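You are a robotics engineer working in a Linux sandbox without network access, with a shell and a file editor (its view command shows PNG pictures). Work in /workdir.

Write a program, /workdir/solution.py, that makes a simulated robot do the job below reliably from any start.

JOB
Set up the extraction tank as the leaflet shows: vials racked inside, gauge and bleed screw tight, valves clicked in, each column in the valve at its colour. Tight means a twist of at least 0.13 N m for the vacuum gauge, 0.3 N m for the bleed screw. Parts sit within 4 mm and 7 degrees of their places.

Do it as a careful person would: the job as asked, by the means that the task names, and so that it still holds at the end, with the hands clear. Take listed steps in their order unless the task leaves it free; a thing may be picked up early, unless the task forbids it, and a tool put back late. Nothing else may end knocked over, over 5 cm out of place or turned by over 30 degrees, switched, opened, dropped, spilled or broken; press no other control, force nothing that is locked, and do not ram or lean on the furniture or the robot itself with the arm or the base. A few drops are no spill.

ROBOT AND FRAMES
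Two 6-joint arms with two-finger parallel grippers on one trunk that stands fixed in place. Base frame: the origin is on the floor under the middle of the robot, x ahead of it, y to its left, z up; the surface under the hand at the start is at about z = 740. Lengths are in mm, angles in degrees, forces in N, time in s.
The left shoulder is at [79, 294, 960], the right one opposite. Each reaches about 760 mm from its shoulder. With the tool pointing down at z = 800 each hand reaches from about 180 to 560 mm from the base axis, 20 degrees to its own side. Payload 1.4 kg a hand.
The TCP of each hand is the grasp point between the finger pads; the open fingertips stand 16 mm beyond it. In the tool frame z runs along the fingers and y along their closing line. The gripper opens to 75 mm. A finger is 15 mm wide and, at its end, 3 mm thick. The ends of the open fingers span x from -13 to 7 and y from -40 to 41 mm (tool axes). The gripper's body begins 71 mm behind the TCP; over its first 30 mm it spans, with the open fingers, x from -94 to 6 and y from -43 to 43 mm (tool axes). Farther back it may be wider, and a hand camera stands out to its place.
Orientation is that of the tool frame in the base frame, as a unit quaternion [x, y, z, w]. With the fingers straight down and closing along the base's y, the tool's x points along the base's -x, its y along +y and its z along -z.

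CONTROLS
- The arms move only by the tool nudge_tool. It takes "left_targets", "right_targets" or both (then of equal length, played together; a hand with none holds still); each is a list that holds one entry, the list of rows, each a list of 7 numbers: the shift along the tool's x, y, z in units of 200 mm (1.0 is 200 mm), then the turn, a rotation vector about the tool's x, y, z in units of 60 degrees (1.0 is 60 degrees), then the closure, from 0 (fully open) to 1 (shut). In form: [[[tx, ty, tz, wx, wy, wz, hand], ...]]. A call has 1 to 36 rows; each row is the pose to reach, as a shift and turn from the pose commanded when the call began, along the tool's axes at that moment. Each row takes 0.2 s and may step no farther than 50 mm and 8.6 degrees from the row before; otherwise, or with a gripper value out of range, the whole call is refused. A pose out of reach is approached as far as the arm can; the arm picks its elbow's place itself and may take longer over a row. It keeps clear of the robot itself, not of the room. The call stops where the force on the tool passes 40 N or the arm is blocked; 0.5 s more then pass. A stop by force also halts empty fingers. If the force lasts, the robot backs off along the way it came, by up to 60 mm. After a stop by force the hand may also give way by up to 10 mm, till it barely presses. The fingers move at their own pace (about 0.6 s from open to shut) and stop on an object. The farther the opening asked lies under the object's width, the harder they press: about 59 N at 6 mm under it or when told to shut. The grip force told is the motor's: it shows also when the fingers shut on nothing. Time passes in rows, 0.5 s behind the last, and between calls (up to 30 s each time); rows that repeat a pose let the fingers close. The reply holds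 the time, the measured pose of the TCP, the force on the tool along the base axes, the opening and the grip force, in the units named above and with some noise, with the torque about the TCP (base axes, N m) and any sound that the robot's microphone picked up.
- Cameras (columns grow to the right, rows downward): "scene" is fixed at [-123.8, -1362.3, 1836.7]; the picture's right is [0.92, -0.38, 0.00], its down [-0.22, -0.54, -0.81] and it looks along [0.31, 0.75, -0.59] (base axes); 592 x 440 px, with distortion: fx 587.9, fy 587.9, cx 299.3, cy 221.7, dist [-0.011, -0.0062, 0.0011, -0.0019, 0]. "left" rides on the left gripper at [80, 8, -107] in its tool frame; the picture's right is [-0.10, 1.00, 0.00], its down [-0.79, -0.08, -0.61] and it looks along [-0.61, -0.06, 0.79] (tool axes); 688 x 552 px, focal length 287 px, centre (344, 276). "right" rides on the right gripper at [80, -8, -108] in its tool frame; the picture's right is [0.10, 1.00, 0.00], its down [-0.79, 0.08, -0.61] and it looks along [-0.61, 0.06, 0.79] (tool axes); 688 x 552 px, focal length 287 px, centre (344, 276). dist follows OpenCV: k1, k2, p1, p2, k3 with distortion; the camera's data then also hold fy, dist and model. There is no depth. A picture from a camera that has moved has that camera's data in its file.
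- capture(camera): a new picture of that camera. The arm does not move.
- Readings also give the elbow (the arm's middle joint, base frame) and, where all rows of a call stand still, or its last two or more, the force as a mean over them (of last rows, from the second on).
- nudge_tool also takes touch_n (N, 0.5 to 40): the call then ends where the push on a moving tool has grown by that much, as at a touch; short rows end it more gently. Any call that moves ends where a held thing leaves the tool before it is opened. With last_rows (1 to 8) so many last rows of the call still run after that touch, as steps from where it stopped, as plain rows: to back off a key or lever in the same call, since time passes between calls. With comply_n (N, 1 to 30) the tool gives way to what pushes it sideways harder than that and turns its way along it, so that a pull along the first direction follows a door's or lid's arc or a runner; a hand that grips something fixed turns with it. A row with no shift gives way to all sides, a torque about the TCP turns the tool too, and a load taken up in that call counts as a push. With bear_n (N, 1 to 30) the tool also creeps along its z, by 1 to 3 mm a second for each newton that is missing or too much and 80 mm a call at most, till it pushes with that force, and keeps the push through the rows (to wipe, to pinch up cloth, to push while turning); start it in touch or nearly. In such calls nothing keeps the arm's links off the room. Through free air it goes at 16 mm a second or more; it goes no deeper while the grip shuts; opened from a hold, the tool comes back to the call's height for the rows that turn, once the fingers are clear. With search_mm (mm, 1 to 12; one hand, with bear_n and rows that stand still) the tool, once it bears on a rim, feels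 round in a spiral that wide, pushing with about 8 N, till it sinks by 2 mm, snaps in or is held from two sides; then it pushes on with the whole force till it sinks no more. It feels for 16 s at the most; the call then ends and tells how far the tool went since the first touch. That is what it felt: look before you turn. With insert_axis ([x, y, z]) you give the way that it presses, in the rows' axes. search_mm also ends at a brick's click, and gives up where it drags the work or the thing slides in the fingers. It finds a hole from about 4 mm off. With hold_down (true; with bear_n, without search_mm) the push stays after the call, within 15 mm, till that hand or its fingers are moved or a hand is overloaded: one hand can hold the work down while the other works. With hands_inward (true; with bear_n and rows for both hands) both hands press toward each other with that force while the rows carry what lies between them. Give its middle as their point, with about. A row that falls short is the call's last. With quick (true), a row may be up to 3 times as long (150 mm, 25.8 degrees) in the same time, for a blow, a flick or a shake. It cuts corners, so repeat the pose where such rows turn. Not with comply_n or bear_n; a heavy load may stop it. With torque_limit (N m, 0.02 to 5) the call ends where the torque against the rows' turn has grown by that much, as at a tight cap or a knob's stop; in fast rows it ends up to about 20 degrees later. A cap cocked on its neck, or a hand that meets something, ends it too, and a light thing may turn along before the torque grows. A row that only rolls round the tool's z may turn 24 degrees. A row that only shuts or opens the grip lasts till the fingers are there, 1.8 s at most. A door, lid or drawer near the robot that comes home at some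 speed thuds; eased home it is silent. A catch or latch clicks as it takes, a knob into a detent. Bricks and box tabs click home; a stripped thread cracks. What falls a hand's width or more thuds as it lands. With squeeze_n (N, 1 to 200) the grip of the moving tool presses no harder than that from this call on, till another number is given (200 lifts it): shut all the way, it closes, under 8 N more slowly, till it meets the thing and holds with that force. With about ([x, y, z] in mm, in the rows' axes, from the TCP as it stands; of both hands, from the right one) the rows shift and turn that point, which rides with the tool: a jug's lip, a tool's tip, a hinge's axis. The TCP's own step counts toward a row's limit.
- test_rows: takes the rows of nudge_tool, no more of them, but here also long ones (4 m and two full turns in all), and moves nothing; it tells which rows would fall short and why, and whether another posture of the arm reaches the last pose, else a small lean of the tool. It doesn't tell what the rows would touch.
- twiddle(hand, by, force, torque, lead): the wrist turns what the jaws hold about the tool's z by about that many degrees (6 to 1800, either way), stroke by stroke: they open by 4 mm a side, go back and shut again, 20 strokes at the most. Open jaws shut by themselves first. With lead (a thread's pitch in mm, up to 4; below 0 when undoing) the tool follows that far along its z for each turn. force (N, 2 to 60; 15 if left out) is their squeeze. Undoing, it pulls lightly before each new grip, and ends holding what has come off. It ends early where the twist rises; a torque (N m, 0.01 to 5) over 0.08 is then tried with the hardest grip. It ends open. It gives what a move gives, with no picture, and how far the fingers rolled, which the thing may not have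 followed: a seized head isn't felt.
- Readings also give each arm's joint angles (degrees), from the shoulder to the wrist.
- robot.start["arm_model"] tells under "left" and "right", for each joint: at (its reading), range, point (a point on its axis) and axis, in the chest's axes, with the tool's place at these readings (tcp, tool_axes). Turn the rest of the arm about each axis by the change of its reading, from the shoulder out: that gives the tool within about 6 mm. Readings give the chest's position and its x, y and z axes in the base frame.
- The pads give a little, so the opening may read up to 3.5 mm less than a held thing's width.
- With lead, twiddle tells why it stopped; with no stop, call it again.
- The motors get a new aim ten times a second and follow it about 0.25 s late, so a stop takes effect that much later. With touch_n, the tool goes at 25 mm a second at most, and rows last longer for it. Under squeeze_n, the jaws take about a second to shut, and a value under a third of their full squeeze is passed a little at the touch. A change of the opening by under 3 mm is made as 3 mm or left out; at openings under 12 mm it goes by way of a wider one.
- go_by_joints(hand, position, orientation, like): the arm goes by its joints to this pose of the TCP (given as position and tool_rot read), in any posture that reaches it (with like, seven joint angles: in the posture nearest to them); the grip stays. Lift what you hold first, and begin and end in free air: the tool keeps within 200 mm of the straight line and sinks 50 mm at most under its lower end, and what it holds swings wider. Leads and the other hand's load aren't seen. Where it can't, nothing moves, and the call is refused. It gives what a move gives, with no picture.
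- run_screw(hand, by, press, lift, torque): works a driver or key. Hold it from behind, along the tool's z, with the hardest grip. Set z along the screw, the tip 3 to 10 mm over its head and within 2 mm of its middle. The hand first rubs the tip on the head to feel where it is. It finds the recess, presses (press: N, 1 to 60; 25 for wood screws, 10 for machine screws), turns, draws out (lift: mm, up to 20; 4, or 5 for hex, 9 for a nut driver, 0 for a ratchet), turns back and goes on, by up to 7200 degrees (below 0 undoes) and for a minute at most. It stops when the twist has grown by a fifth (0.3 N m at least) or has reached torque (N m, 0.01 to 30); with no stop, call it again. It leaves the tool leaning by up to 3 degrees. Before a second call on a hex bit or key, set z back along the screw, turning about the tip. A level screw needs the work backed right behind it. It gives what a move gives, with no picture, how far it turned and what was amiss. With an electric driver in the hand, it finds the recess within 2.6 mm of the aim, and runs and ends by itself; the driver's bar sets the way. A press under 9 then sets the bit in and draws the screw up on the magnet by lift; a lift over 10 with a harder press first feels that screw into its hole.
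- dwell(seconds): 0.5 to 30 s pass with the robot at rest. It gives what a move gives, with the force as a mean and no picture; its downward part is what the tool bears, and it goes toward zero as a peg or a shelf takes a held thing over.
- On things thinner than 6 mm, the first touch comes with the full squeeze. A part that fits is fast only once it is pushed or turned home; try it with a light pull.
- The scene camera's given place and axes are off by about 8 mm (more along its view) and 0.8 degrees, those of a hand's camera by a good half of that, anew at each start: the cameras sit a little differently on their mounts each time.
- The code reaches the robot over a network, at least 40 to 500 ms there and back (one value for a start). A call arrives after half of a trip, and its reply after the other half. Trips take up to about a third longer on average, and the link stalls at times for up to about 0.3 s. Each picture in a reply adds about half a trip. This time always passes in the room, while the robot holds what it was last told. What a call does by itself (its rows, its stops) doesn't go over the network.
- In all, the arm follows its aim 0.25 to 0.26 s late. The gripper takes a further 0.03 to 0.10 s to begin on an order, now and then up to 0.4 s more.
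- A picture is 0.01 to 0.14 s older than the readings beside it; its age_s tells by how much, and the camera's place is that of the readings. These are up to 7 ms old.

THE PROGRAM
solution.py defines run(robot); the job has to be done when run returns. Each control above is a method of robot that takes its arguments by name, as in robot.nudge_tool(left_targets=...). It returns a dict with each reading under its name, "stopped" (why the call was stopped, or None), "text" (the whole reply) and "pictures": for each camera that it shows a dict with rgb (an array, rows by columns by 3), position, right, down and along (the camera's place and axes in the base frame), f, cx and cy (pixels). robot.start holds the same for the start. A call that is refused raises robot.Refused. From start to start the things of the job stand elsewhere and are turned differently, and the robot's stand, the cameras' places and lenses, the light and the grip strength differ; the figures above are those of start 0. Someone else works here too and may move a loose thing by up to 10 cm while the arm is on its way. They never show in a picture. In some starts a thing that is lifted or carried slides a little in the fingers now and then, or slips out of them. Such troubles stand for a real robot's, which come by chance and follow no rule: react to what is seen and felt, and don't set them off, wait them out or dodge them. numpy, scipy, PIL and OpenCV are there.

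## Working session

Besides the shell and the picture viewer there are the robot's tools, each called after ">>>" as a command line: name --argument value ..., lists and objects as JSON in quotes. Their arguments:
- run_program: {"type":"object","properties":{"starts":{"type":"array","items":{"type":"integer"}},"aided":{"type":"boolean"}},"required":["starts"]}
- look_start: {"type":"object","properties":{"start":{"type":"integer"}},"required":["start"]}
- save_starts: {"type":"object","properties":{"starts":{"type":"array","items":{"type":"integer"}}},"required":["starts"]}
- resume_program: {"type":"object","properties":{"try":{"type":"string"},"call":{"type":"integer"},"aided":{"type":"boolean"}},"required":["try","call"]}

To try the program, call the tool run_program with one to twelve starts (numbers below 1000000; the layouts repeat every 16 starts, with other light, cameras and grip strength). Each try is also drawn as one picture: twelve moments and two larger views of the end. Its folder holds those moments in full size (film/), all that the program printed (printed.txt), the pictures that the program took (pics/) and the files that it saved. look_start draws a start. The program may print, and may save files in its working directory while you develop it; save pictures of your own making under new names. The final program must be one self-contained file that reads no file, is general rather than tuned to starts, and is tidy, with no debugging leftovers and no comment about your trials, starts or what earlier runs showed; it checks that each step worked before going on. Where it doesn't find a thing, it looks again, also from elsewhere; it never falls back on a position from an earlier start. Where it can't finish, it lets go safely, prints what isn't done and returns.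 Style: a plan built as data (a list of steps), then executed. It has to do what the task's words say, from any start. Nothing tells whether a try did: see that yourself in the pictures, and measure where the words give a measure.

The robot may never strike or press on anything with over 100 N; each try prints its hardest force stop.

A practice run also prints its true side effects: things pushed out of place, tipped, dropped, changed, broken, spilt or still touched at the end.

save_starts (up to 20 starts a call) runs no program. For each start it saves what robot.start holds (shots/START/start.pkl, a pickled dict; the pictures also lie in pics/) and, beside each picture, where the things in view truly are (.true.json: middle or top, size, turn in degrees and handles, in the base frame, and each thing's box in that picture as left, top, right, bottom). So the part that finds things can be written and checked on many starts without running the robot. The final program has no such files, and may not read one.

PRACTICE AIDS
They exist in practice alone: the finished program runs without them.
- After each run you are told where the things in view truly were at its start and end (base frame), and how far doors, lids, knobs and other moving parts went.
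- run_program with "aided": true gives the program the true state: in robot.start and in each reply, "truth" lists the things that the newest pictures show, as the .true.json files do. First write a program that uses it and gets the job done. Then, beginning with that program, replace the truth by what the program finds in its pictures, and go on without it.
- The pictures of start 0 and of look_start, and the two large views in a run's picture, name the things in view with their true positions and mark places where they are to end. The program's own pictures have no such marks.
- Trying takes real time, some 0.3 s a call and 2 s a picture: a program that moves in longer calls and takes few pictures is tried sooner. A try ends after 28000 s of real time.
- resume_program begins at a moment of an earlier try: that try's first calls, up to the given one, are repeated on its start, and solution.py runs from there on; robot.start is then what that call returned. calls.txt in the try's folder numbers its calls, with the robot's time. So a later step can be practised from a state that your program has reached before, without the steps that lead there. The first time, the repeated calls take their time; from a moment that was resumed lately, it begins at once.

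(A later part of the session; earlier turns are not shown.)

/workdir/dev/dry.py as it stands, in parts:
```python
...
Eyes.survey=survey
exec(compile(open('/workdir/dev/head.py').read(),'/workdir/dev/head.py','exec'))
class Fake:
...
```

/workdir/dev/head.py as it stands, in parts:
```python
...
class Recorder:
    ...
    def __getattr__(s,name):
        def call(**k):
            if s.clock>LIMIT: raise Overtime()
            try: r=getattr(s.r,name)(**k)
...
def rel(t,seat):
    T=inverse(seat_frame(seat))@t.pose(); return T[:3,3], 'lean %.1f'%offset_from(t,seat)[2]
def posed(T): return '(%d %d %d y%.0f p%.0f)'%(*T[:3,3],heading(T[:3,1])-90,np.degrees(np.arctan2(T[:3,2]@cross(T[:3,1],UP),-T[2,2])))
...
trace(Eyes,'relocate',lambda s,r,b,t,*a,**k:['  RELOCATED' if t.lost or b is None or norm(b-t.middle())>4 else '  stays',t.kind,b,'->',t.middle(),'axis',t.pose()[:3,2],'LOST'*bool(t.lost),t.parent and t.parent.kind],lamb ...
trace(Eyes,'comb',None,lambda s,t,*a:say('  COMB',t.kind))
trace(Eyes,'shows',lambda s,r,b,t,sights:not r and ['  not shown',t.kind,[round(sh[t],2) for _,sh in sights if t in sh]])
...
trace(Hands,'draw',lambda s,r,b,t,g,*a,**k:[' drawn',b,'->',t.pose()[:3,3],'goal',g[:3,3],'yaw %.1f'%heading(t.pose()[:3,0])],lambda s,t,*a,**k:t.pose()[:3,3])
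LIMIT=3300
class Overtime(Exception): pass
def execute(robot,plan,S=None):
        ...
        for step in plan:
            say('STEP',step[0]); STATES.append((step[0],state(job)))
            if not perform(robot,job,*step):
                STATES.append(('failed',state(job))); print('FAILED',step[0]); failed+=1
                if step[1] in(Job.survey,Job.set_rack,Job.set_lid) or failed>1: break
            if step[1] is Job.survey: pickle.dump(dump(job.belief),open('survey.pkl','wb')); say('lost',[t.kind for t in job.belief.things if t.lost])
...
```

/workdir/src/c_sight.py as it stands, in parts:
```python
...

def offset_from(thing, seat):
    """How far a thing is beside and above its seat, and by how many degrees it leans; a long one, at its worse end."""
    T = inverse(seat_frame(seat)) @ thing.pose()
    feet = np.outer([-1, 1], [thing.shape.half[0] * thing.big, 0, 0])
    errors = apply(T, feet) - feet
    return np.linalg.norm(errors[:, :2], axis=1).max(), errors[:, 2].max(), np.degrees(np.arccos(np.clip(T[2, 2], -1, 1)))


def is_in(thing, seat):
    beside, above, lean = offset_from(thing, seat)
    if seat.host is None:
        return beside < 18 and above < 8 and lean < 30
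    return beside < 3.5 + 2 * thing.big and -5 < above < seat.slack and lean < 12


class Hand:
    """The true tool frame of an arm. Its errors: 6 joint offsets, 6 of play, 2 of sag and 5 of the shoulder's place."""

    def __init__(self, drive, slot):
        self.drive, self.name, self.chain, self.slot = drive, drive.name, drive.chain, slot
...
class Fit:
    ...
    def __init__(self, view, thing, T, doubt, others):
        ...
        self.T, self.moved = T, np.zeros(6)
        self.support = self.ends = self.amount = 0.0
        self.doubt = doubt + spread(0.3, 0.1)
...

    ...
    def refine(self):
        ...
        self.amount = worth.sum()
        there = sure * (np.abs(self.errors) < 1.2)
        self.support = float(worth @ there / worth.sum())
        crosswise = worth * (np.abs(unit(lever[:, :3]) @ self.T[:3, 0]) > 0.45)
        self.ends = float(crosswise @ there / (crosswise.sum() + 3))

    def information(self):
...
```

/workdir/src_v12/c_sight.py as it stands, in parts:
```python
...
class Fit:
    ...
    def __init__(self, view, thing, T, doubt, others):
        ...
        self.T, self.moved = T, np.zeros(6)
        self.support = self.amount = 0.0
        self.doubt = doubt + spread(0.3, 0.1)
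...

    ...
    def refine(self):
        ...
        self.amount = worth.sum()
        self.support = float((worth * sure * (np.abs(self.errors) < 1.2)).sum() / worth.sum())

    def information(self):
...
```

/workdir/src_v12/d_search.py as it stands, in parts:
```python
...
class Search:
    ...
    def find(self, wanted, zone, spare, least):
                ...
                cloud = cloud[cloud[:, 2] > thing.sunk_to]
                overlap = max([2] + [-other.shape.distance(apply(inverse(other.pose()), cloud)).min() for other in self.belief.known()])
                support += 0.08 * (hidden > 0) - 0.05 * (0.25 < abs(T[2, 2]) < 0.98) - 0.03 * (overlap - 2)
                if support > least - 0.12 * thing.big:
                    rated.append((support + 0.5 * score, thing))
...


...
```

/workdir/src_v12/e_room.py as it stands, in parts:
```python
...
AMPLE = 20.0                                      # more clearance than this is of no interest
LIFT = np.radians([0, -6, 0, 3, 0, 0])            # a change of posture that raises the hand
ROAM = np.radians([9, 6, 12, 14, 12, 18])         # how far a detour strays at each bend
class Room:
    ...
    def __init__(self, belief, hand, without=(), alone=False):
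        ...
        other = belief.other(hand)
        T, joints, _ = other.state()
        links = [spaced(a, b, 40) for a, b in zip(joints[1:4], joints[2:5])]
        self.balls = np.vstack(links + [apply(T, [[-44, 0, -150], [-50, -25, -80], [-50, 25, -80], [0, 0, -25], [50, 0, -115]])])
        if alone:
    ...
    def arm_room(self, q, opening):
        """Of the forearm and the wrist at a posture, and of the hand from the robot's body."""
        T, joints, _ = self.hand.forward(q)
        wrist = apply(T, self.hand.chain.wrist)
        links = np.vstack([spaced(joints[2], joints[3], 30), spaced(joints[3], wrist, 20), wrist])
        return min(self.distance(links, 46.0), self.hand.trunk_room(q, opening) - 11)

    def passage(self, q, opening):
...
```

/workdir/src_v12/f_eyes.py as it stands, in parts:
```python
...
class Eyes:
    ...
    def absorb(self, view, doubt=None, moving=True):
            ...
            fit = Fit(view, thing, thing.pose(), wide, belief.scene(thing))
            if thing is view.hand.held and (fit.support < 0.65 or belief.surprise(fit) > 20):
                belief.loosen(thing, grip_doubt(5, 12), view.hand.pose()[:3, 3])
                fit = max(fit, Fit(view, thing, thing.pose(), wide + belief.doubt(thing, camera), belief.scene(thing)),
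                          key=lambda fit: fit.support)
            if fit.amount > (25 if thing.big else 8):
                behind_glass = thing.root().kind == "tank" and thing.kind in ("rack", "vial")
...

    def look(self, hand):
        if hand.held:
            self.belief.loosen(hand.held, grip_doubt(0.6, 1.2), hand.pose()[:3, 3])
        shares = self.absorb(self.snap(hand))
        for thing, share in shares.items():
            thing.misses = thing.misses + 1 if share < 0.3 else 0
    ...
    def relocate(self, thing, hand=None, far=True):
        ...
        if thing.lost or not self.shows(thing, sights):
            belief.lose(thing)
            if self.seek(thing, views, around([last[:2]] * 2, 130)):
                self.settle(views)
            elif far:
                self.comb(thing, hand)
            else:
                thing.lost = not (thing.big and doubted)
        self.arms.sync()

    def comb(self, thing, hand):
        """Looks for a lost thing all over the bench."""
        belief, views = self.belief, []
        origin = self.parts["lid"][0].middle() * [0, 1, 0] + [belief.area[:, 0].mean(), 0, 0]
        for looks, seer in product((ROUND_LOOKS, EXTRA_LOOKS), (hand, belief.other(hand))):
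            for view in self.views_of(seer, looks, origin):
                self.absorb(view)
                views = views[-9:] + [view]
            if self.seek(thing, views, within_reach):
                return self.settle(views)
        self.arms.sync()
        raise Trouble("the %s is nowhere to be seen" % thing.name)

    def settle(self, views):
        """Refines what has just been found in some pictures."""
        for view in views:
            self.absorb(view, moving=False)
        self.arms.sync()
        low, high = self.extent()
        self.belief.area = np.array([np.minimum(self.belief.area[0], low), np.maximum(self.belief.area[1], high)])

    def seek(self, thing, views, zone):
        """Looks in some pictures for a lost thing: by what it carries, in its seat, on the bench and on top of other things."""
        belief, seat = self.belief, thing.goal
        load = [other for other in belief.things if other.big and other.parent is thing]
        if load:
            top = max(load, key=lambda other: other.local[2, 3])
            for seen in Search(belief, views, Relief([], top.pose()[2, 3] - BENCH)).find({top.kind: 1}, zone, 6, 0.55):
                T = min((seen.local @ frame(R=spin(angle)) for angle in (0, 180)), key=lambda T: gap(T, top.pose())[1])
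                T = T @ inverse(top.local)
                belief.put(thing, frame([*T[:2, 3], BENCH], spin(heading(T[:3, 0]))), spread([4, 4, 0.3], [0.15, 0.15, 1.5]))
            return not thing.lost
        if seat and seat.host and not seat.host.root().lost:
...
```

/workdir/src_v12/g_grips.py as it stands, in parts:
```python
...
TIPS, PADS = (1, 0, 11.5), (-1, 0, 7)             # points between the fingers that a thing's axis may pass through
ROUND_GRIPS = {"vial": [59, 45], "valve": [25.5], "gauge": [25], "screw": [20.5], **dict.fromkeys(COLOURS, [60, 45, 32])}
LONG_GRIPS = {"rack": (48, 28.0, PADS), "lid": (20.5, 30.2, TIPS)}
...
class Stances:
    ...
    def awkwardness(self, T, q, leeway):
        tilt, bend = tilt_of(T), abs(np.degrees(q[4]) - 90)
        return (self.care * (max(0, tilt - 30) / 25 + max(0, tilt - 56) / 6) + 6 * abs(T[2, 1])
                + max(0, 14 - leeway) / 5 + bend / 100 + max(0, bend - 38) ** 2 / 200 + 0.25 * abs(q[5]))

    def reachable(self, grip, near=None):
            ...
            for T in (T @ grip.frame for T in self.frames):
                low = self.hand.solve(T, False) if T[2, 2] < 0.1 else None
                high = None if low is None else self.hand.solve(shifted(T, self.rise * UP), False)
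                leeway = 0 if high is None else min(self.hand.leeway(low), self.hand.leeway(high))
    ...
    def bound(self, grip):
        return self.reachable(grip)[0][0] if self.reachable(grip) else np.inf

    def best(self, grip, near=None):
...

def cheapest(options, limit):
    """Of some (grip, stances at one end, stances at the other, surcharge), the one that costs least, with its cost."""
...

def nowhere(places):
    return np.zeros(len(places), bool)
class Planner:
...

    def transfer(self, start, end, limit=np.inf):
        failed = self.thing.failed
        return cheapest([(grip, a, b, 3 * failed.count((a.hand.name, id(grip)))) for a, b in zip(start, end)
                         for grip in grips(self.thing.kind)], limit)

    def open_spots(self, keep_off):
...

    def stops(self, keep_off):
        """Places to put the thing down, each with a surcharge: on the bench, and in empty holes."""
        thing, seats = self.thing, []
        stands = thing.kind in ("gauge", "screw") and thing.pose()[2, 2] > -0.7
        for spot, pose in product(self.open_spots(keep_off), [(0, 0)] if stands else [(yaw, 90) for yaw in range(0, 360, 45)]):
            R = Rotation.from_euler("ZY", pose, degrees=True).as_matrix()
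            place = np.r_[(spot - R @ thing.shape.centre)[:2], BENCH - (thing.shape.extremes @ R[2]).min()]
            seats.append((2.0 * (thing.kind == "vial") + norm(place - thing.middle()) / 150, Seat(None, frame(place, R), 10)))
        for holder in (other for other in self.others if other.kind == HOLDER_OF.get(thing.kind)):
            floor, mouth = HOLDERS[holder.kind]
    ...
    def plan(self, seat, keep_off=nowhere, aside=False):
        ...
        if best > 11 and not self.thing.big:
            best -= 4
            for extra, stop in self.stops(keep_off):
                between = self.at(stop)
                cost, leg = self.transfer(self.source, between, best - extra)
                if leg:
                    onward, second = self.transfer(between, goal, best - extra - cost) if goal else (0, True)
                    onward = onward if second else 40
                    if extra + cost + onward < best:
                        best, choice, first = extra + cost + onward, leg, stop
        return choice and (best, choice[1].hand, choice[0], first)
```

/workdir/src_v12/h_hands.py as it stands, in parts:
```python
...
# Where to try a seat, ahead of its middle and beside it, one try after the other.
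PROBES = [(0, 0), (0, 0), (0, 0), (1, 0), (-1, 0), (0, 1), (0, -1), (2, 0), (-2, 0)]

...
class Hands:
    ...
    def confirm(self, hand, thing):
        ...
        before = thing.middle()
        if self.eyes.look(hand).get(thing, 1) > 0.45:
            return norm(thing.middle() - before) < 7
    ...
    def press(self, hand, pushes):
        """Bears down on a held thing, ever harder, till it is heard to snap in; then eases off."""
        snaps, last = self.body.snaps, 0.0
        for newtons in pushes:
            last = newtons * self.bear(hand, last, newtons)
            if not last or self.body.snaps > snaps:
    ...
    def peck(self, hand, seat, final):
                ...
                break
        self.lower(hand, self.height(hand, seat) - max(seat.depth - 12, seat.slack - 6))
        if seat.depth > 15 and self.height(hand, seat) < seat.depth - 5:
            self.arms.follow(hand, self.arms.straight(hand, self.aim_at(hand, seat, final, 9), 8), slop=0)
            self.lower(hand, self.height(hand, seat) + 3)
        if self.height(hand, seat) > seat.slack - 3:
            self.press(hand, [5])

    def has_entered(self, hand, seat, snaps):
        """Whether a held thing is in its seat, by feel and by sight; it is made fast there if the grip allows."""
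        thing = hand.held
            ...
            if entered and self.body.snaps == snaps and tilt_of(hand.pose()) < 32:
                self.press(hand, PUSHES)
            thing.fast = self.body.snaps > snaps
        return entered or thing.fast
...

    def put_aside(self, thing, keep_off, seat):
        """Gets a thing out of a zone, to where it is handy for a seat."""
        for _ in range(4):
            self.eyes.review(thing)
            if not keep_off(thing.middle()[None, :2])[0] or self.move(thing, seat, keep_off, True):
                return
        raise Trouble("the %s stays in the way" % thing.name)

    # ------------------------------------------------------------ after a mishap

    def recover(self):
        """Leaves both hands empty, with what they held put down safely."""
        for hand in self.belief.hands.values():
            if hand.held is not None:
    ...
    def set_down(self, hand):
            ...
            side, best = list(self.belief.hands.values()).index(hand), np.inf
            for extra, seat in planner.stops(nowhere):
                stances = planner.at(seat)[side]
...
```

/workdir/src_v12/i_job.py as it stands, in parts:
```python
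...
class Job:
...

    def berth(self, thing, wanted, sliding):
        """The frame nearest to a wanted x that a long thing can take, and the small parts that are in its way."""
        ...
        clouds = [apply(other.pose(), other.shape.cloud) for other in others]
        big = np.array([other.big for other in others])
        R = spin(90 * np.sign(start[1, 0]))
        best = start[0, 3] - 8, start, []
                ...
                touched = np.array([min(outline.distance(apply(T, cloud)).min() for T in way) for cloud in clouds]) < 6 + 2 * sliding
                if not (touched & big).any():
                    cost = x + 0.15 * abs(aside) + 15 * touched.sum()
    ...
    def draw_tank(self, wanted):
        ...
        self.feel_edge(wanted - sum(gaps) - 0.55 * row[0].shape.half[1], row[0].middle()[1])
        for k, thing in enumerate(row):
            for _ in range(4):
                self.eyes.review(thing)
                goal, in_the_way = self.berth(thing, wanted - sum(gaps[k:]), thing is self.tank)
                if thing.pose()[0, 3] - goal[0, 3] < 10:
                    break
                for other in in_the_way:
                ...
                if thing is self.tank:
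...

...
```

```bash
cd /workdir; export OPENBLAS_NUM_THREADS=1; PYTHONPATH=dev python - <<'E'
from sub import *
sub('src/c_sight.py',[('''        there = sure * (np.abs(self.errors) < 1.2)
        self.support = float(worth @ there / worth.sum())
        crosswise = worth * (np.abs(unit(lever[:, :3]) @ self.T[:3, 0]) > 0.45)
        self.ends = float(crosswise @ there / (crosswise.sum() + 3))
''','''        self.support = float((worth * sure * (np.abs(self.errors) < 1.2)).sum() / worth.sum())
'''),('self.support = self.ends = self.amount = 0.0','self.support = self.amount = 0.0')])
between('src/c_sight.py','def offset_from','class Hand','''def offset_from(thing, seat):
    """How far a thing is beside and above its seat, and by how many degrees it leans.

    A long thing is measured at its worse end, a round one at its foot or where it passes the seat's mouth."""
    T, S = thing.pose(), seat_frame(seat)
    sunk = np.clip(S[2, 3] + seat.depth - T[2, 3], 0, seat.depth)
    points = np.outer([-1, 1], [thing.shape.half[0], 0, 0]) if thing.big else [sunk * UP]
    errors = apply(T, points) - apply(S, points)
    return np.linalg.norm(errors[:, :2], axis=1).max(), errors[:, 2].max(), np.degrees(np.arccos(np.clip(T[:3, 2] @ S[:3, 2], -1, 1)))


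def is_in(thing, seat):
    beside, above, lean = offset_from(thing, seat)
    if seat.host is None:
        return beside < 18 and above < 8 and lean < 30
    return beside < 3.5 + (2 if thing.big else seat.depth / 30) and -5 < above < seat.slack and lean < 12


''')
# wrist motor
sub('src/e_room.py',[('''        T, joints, _ = other.state()
        links = [spaced(a, b, 40) for a, b in zip(joints[1:4], joints[2:5])]
''','''        T, joints, axes = other.state()
        links = [spaced(a, b, 40) for a, b in zip(joints[1:4], joints[2:5])] + [joints[4] + 20 * axes[4]]
'''),('''        T, joints, _ = self.hand.forward(q)
        wrist = apply(T, self.hand.chain.wrist)
        links = np.vstack([spaced(joints[2], joints[3], 30), spaced(joints[3], wrist, 20), wrist])
        return min(self.distance(links, 46.0), self.hand.trunk_room(q, opening) - 11)
''','''        T, joints, axes = self.hand.forward(q)
        wrist = apply(T, self.hand.chain.wrist)
        links = np.vstack([spaced(joints[2], joints[3], 30), spaced(joints[3], wrist, 20), wrist + np.outer(WRIST_MOTOR, axes[4])])
        return min(self.distance(links, 46.0), self.hand.trunk_room(q, opening) - 11)
'''),('''LIFT = np.radians''','''WRIST_MOTOR = [0, 25, 50, 72]                     # how far the middle of it stands out along the fifth axis
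LIFT = np.radians''')])
# search: no candidates inside known things
sub('src/d_search.py',[('''                overlap = max([2] + [-other.shape.distance(apply(inverse(other.pose()), cloud)).min() for other in self.belief.known()])
                support += 0.08 * (hidden > 0) - 0.05 * (0.25 < abs(T[2, 2]) < 0.98) - 0.03 * (overlap - 2)
''','''                room = np.min([np.full(len(cloud), -0.5)] + [other.shape.distance(apply(inverse(other.pose()), cloud))
                                                             for other in self.belief.known()], 0)
                support += 0.08 * (hidden > 0) - 0.05 * (0.25 < abs(T[2, 2]) < 0.98)
                support -= 0.03 * max(-room.min() - 2, 0) + 2 * max(np.mean(room < -0.5) - 0.1, 0)
''')])
# eyes
sub('src/f_eyes.py',[('''            if thing is view.hand.held and (fit.support < 0.65 or belief.surprise(fit) > 20):
                belief.loosen(thing, grip_doubt(5, 12), view.hand.pose()[:3, 3])
                fit = max(fit, Fit(view, thing, thing.pose(), wide + belief.doubt(thing, camera), belief.scene(thing)),
                          key=lambda fit: fit.support)
''','''            if thing is view.hand.held and (fit.support < 0.75 or belief.surprise(fit) > 20):
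                fit = self.fit_slid(view, fit)
'''),('''    def look(self, hand):
        if hand.held:
            self.belief.loosen(hand.held, grip_doubt(0.6, 1.2), hand.pose()[:3, 3])
        shares = self.absorb(self.snap(hand))
''','''    def fit_slid(self, view, fit):
        """Tries whether a held thing has slid in the fingers; gives the fit to go by."""
        belief, thing, cov = self.belief, fit.thing, self.belief.cov.copy()
        surprising = fit.support > 0.72 and belief.surprise(fit) > 20
        belief.loosen(thing, grip_doubt(5, 12), view.hand.pose()[:3, 3])
        slid = Fit(view, thing, thing.pose(), fit.doubt + belief.doubt(thing, view.hand.camera), belief.scene(thing))
        if surprising or slid.support > max(0.7 - 0.1 * thing.big, fit.support + 0.1):
            return max(fit, slid, key=lambda fit: fit.support)
        belief.cov = cov
        return fit

    def check_lengthwise(self, view, thing):
        """A long thing that has been pushed along its length looks much the same; tries whether it has."""
        belief, root, fits = self.belief, thing.root(), []
        along = np.r_[thing.pose()[:3, 0], 0, 0, 0]
        doubt = belief.doubt(thing, view.hand.camera) + spread(1.5, 0.4) + 5 ** 2 * np.outer(along, along)
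        others = [(other.shape, other.pose()) for other in [*belief.known(), *belief.hands.values()] if other.root() is not root]
        for slots in (0, -1, 1, -2, 2):
            fit = Fit(view, thing, shifted(thing.pose(), slots * PITCH * along[:3]), doubt, others)
            fits.append(((fit.support - 0.07 * (slots != 0)) * (fit.amount > 25 or slots == 0), fit.T[:3, 3] - thing.pose()[:3, 3]))
        support, shift = max(fits, key=lambda pair: pair[0])
        if support > 0.62 and fits[0][0] > 0 and norm(shift) > 8:
            belief.put(root, shifted(root.local, shift * [1, 1, 0]), resting_doubt(root, 4))

    def look(self, hand, wanted=None):
        if hand.held:
            self.belief.loosen(hand.held, grip_doubt(0.6, 1.2), hand.pose()[:3, 3])
        view = self.snap(hand)
        if wanted is not None and wanted.big:
            self.check_lengthwise(view, wanted)
        shares = self.absorb(view)
'''),('''            if self.seek(thing, views, around([last[:2]] * 2, 130)):
                self.settle(views)
            elif far:
                self.comb(thing, hand)
            else:
                thing.lost = not (thing.big and doubted)
''','''            if self.seek(thing, views, around([last[:2]] * 2, 130)) and self.bears_out(thing, views):
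                pass
            elif far:
                self.comb(thing, hand)
            else:
                thing.local = before
                thing.lost = not (thing.big and doubted)
'''),('''            belief.lose(thing)
            if self.seek''','''            belief.lose(thing)
            before = thing.local
            if self.seek'''),
])
between('src/f_eyes.py','    def comb(','    def seek(','''    def comb(self, thing, hand):
        """Looks for a lost thing all over the bench."""
        belief, views, phantoms = self.belief, [], [(0.0, 0.0)]
        origin = self.parts["lid"][0].middle() * [0, 1, 0] + [belief.area[:, 0].mean(), 0, 0]

        def zone(places):
            return within_reach(places) & (np.linalg.norm(places[:, None] - phantoms, axis=2).min(1) > 20)

        for looks, seer in product((ROUND_LOOKS, EXTRA_LOOKS), (hand, belief.other(hand))):
            for view in self.views_of(seer, looks, origin):
                self.absorb(view)
                views = views[-9:] + [view]
            if self.seek(thing, views, zone):
                phantoms.append(thing.middle()[:2])
                if self.bears_out(thing, views):
                    return
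        self.arms.sync()
        raise Trouble("the %s is nowhere to be seen" % thing.name)

    def bears_out(self, thing, views):
        """Refines a thing that has just been found in some pictures and looks at it from close by; if that fails, it is lost again."""
        for view in views:
            self.absorb(view, moving=False)
        self.arms.sync()
        if not self.shows(thing, self.circle(self.nearest_hand(thing.middle()), thing.middle())):
            self.belief.lose(thing)
            return False
        low, high = self.extent()
        self.belief.area = np.array([np.minimum(self.belief.area[0], low), np.maximum(self.belief.area[1], high)])
        return True

''')
# planner
between('src/g_grips.py','def cheapest(','def nowhere(','')
sub('src/g_grips.py',[('''                low = self.hand.solve(T, False) if T[2, 2] < 0.1 else None
''','''                in_the_open = T[2, 2] < 0.1 and apply(T, BULGES)[:, 2].min() > BENCH
                low = self.hand.solve(T, False) if in_the_open else None
'''),('''        return self.reachable(grip)[0][0] if self.reachable(grip) else np.inf
''','''        """What a grip costs here at least."""
        if id(grip) in self.rated:
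            return self.rated[id(grip)].cost
        return self.reachable(grip)[0][0] if self.reachable(grip) else np.inf
'''),('''ROUND_GRIPS = {''','''BULGES = [(-90, 0, -71), (80, 0, -107)]           # the back of the gripper, and the camera
ROUND_GRIPS = {'''),
('''+ 6 * abs(T[2, 1])
''','''+ 6 * abs(T[2, 1])
                + 4 * (self.care - 1) * max(0, T[2, 0] - 0.35)
'''),
('''    def transfer(self, start, end, limit=np.inf):
        failed = self.thing.failed
        return cheapest([(grip, a, b, 3 * failed.count((a.hand.name, id(grip)))) for a, b in zip(start, end)
                         for grip in grips(self.thing.kind)], limit)
''','''    def options(self, ends):
        """Each grip of each hand with its own cost, and what it costs at least at one end of a transfer; the cheapest first."""
        options = [(grip.cost + 3 * self.thing.failed.count((end.hand.name, id(grip))), end.bound(grip), side, grip)
                   for side, end in enumerate(ends) for grip in grips(self.thing.kind)]
        return sorted(options, key=lambda option: option[0] + option[1])

    def transfer(self, ends, others, limit=np.inf):
        """The least cost under a limit of a transfer between two places, and its hand and grip."""
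        choice = None
        for own, bound, side, grip in self.options(ends):
            if own + bound >= limit:
                break
            here, there = ends[side], others[side]
            if own + bound + there.bound(grip) < limit and own + here.best(grip).cost + there.bound(grip) < limit:
                cost = own + here.best(grip).cost + there.best(grip).cost
                if cost < limit:
                    limit, choice = cost, (here.hand, grip)
        return limit, choice
'''),
('''    def stops(self, keep_off):
        """Places to put the thing down, each with a surcharge: on the bench, and in empty holes."""
''','''    def stops(self, keep_off, tilts=(90,)):
        """Places to put the thing down, each with a surcharge: on the bench, and in empty holes."""
'''),
('''        stands = thing.kind in ("gauge", "screw") and thing.pose()[2, 2] > -0.7
        for spot, pose in product(self.open_spots(keep_off), [(0, 0)] if stands else [(yaw, 90) for yaw in range(0, 360, 45)]):
            R = Rotation.from_euler("ZY", pose, degrees=True).as_matrix()
''','''        stands = thing.kind in ("gauge", "screw") and thing.pose()[2, 2] > -0.7
        poses = [(0, 0)] * stands + list(product(range(0, 360, 45), tilts[stands:]))
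        for spot, (yaw, tilt) in product(self.open_spots(keep_off), poses):
            R = Rotation.from_euler("ZY", (yaw, tilt), degrees=True).as_matrix()
'''),
('''            seats.append((2.0 * (thing.kind == "vial") + norm(place - thing.middle()) / 150, Seat(None, frame(place, R), 10)))
''','''            rolls_off = (1 + 2 * (thing.kind == "vial")) * abs(R[1, 2]) * max(0, 1.5 - (spot[0] - self.belief.area[0, 0]) / 80)
            extra = 2 * (thing.kind == "vial") + rolls_off + abs(wrap(tilt, 90)) / 4 + 6 * stands * (tilt > 0)
            seats.append((extra + norm(place - thing.middle()) / 150, Seat(None, frame(place, R), 10)))
'''),
])
between('src/g_grips.py','            best -= 4\n','zzzz','') if 0 else None
s=open('src/g_grips.py').read(); i=s.index('            best -= 4\n')
s=s[:i]+'''            best -= 4
            for extra, stop in self.stops(keep_off):
                between = self.at(stop)
                least = min(sum(self.options(goal)[0][:2]), 40) if goal else 0
                cost, leg = self.transfer(self.source, between, best - extra - least)
                if leg:
                    onward, second = self.transfer(goal, between, best - extra - cost) if goal else (0, True)
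                    onward = onward if second else 40
                    if extra + cost + onward < best - 0.3:
                        best, choice, first = extra + cost + onward, leg, stop
        return choice and (best, *choice, first)
'''
open('src/g_grips.py','w').write(s)
# hands
sub('src/h_hands.py',[('''PROBES = [(0, 0), (0, 0), (0, 0), (1, 0), (-1, 0), (0, 1), (0, -1), (2, 0), (-2, 0)]''','''PROBES = [(0, 0), (0, 0), (0, 0), (1, 0), (-1, 0), (0, 1), (0, -1)]'''),
('self.eyes.look(hand).get(thing, 1)','self.eyes.look(hand, thing).get(thing, 1)'),
('''        snaps, last = self.body.snaps, 0.0
        for newtons in pushes:
''','''        snaps, last = self.body.snaps, 0.0
        for newtons in np.unique(np.minimum(pushes, 0.93 * hand.chain.strength(hand.q))):
'''),
('''        self.lower(hand, self.height(hand, seat) - max(seat.depth - 12, seat.slack - 6))
        if seat.depth > 15 and self.height(hand, seat) < seat.depth - 5:
''','''        self.lower(hand, self.height(hand, seat) - max(seat.depth - 15, seat.slack - 7))
        beside, above, _ = offset_from(hand.held, seat)
        if seat.depth > 15 and above < seat.depth - 8 and beside < 4 + 3 * hand.held.big:
'''),
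('''            self.press(hand, [5])
''','''            self.press(hand, [5])
        if seat.lock == "snap" and self.height(hand, seat) < seat.slack + 1:
            self.press(hand, PUSHES[:1])
'''),
('''                self.press(hand, PUSHES)
''','''                self.press(hand, PUSHES[1:])
'''),
('planner.stops(nowhere):','planner.stops(nowhere, (90, 75, 105, 60, 120, 40, 20)):'),
])
sub('src/i_job.py',[('15.6]), 10, 7.7, "snap")','15.6]), 10, 8.8, "snap")'),
('''    def berth(self, thing, wanted, sliding):''','''    def berth(self, thing, wanted, sliding, stuck):'''),
('''        big = np.array([other.big for other in others])
''','''        fixed = np.array([other.big or other in stuck for other in others])
'''),('(touched & big)','(touched & fixed)'),
('''        for k, thing in enumerate(row):
            for _ in range(4):
                self.eyes.review(thing)
                goal, in_the_way = self.berth(thing, wanted - sum(gaps[k:]), thing is self.tank)
                if thing.pose()[0, 3] - goal[0, 3] < 10:
                    break
                for other in in_the_way:
                    self.hands.put_aside(other, self.lane, self.port(0))
                if thing is self.tank:
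''','''        stuck = []
        for k, thing in enumerate(row):
            for _ in range(7):
                self.eyes.review(thing)
                goal, in_the_way = self.berth(thing, wanted - sum(gaps[k:]), thing is self.tank, stuck)
                if thing.pose()[0, 3] - goal[0, 3] < 10:
                    break
                if in_the_way:
                    stuck += [other for other in in_the_way if not self.hands.put_aside(other, self.lane, self.port(0))]
                elif thing is self.tank:
''')])
between('src/h_hands.py','    def put_aside(','    # -----','''    def put_aside(self, thing, keep_off, seat):
        """Gets a thing out of a zone, to where it is handy for a seat; says whether that has worked."""
        try:
            for _ in range(3):
                self.eyes.review(thing)
                if not keep_off(thing.middle()[None, :2])[0] or self.move(thing, seat, keep_off, True):
                    return True
        except Trouble as trouble:
            print("Leaving the %s where it is, since %s." % (thing.name, trouble))
            self.recover()
        return False

''')
sub('dev/head.py',[("LIMIT=3300","LIMIT=2700; STEP_LIMIT=620; T0=[0]"),("if s.clock>LIMIT:","if s.clock>min(LIMIT,T0[0]+STEP_LIMIT):"),("say('STEP',step[0]);","say('STEP',step[0]); T0[0]=robot.clock;"),
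("if step[1] in(Job.survey,Job.set_rack,Job.set_lid) or failed>1: break","break"),
("T=inverse(seat_frame(seat))@t.pose(); return T[:3,3], ","return t.pose()[:3,3]-seat_frame(seat)[:3,3], "),
("trace(Eyes,'comb'","trace(Eyes,'check_lengthwise',lambda s,r,b,v,t:norm(t.middle()-b)>1 and ['  SLID',t.kind,b,'->',t.middle()],lambda s,v,t:t.middle())\ntrace(Eyes,'bears_out',lambda s,r,b,t,v:['  found' if r else '  PHANTOM',t.kind,t.middle()])\ntrace(Eyes,'comb'")])
E
grep -n "settle" src/*.py dev/t_*.py dev/rep.py; sed -n '/def relocate/,/def comb/p' src/f_eyes.py; (python dev/dry.py 2 > /tmp/o2.txt 2>&1 &) ; cd dev; python t_survey.py 012_start2 012_start9; sleep 20; cat /tmp/o2.txt; grep "plan\|PRINT" /tmp/dry2.txt | cut -c10-170
```

```text
src/a_motion.py:198:        self.unsettle(0.015)
src/a_motion.py:200:    def unsettle(self, radians):
src/a_motion.py:279:                    drive.unsettle(0.01)
dev/t_seek.py:13:eyes.settle(V[:3]); print(t.middle(),t.pose()[:3,2],[eyes.absorb(v).get(t) for v in V[:3]])
    def relocate(self, thing, hand=None, far=True):
        """Looks for a thing that may not be where it is believed to be: first close by, then all over the bench."""
        belief, last = self.belief, thing.middle()
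        hand, thing.misses = hand or self.nearest_hand(last), 0
        sights = self.circle(hand, last)
        views, doubted = [view for view, _ in sights], not thing.lost
        if doubted and not self.shows(thing, sights) and thing.parent is not None:
            if self.shows(thing.root(), sights) or self.shows(thing.parent, sights):
                belief.loosen(thing, seated_doubt(thing, 4), last)
            else:
                self.relocate(thing.root(), hand)
                views = [view for view, _ in self.circle(hand, thing.middle())]
            sights = [(view, self.absorb(view)) for view in views]
        if thing.lost or not self.shows(thing, sights):
            belief.lose(thing)
            before = thing.local
            if self.seek(thing, views, around([last[:2]] * 2, 130)) and self.bears_out(thing, views):
                pass
            elif far:
                self.comb(thing, hand)
            else:
                thing.local = before
                thing.lost = not (thing.big and doubted)
        self.arms.sync()

    def comb(self, thing, hand):
012_start2 12 val(390,133,745) val(475,164,745) val(268,171,760) val(295,200,746) yel:4.2 blu:4.5 33s
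012_start9 12 val(359,118,746) val(450,132,745) val(444,283,745) val(493,197,745) yel:4.7 33s
== 2
0  plan rack [235.9 -11.4 774.7] axis [0. 0. 1.] right a-12 w28 [17.  0. 48.] cost 9.6   0.2s
0  plan lid [330.7 -29.3 758.8] axis [0. 0. 1.] left a0 w30 [ 2.  0. 25.] cost 0.4   0.0s
0  plan valve [375.3 134.1 745.8] axis [ 0.9 -0.5 -0. ] right a90 w32 [-4.9  0.8 16.1] cost 17.7 STOP [ 457.4 -304.1  747.2] None  12.6s
0  plan vial [ 217.4 -210.3  778.2] axis [ 0. -0.  1.] left a30 w15 [-0.5  0.  63.9] cost 2.8   4.0s
0  plan vial [ 265.6 -209.3  778.1] axis [0. 0. 1.] right a15 w15 [ 0.8  0.  63.9] cost 1.3   1.6s
0  plan vial [ 313.8 -208.4  778. ] axis [0. 0. 1.] right a15 w15 [ 0.8  0.  63.9] cost 1.2   1.3s
0  plan vial [ 361.7 -207.6  777.7] axis [0. 0. 1.] right a15 w15 [ 0.8  0.  63.9] cost 1.1   1.2s
0  plan vial [ 409.9 -206.4  777.3] axis [0. 0. 1.] right a15 w15 [ 0.8  0.  63.9] cost 1.3   1.2s
0  plan lid [300.9 -29.3 758.5] axis [0. 0. 1.] right a0 w30 [-2.  0. 25.] cost 0.9   0.1s
0  plan gauge [ 384.5 -373.6  756.3] axis [0. 0. 1.] right a30 w40 [ 0.  0. 25.] cost 0.2   0.2s
0  plan screw [ 359.5 -266.5  752.8] axis [-0. -0.  1.] right a15 w26 [ 0.   0.  20.5] cost 0.1   0.2s
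0  plan valve [252.8 171.2 761.2] axis [-0. -0.  1.] left a0 w14 [ 0.   0.  25.5] cost 0.6   0.6s
0  plan valve [196.5 197.3 746.5] axis [-1.  -0.2  0. ] NO PLAN  11.4s
0  plan valve [196.5 197.3 746.5] axis [-1.  -0.2  0. ] left a-120 w14 [ 2.9  0.  21.5] cost 25.4 STOP [273.3  39.9 747.2] None TIGHT 15.3s
0  plan valve [273.3  55.9 747.2] axis [0. 1. 0.] left a-45 w14 [ 4.6  0.  27.3] cost 8.1   1.4s
0  plan valve [279.7 200.4 746. ] axis [ 1. -0. -0.] left a75 w14 [-3.8  0.  28.6] cost 16.7   12.7s
```

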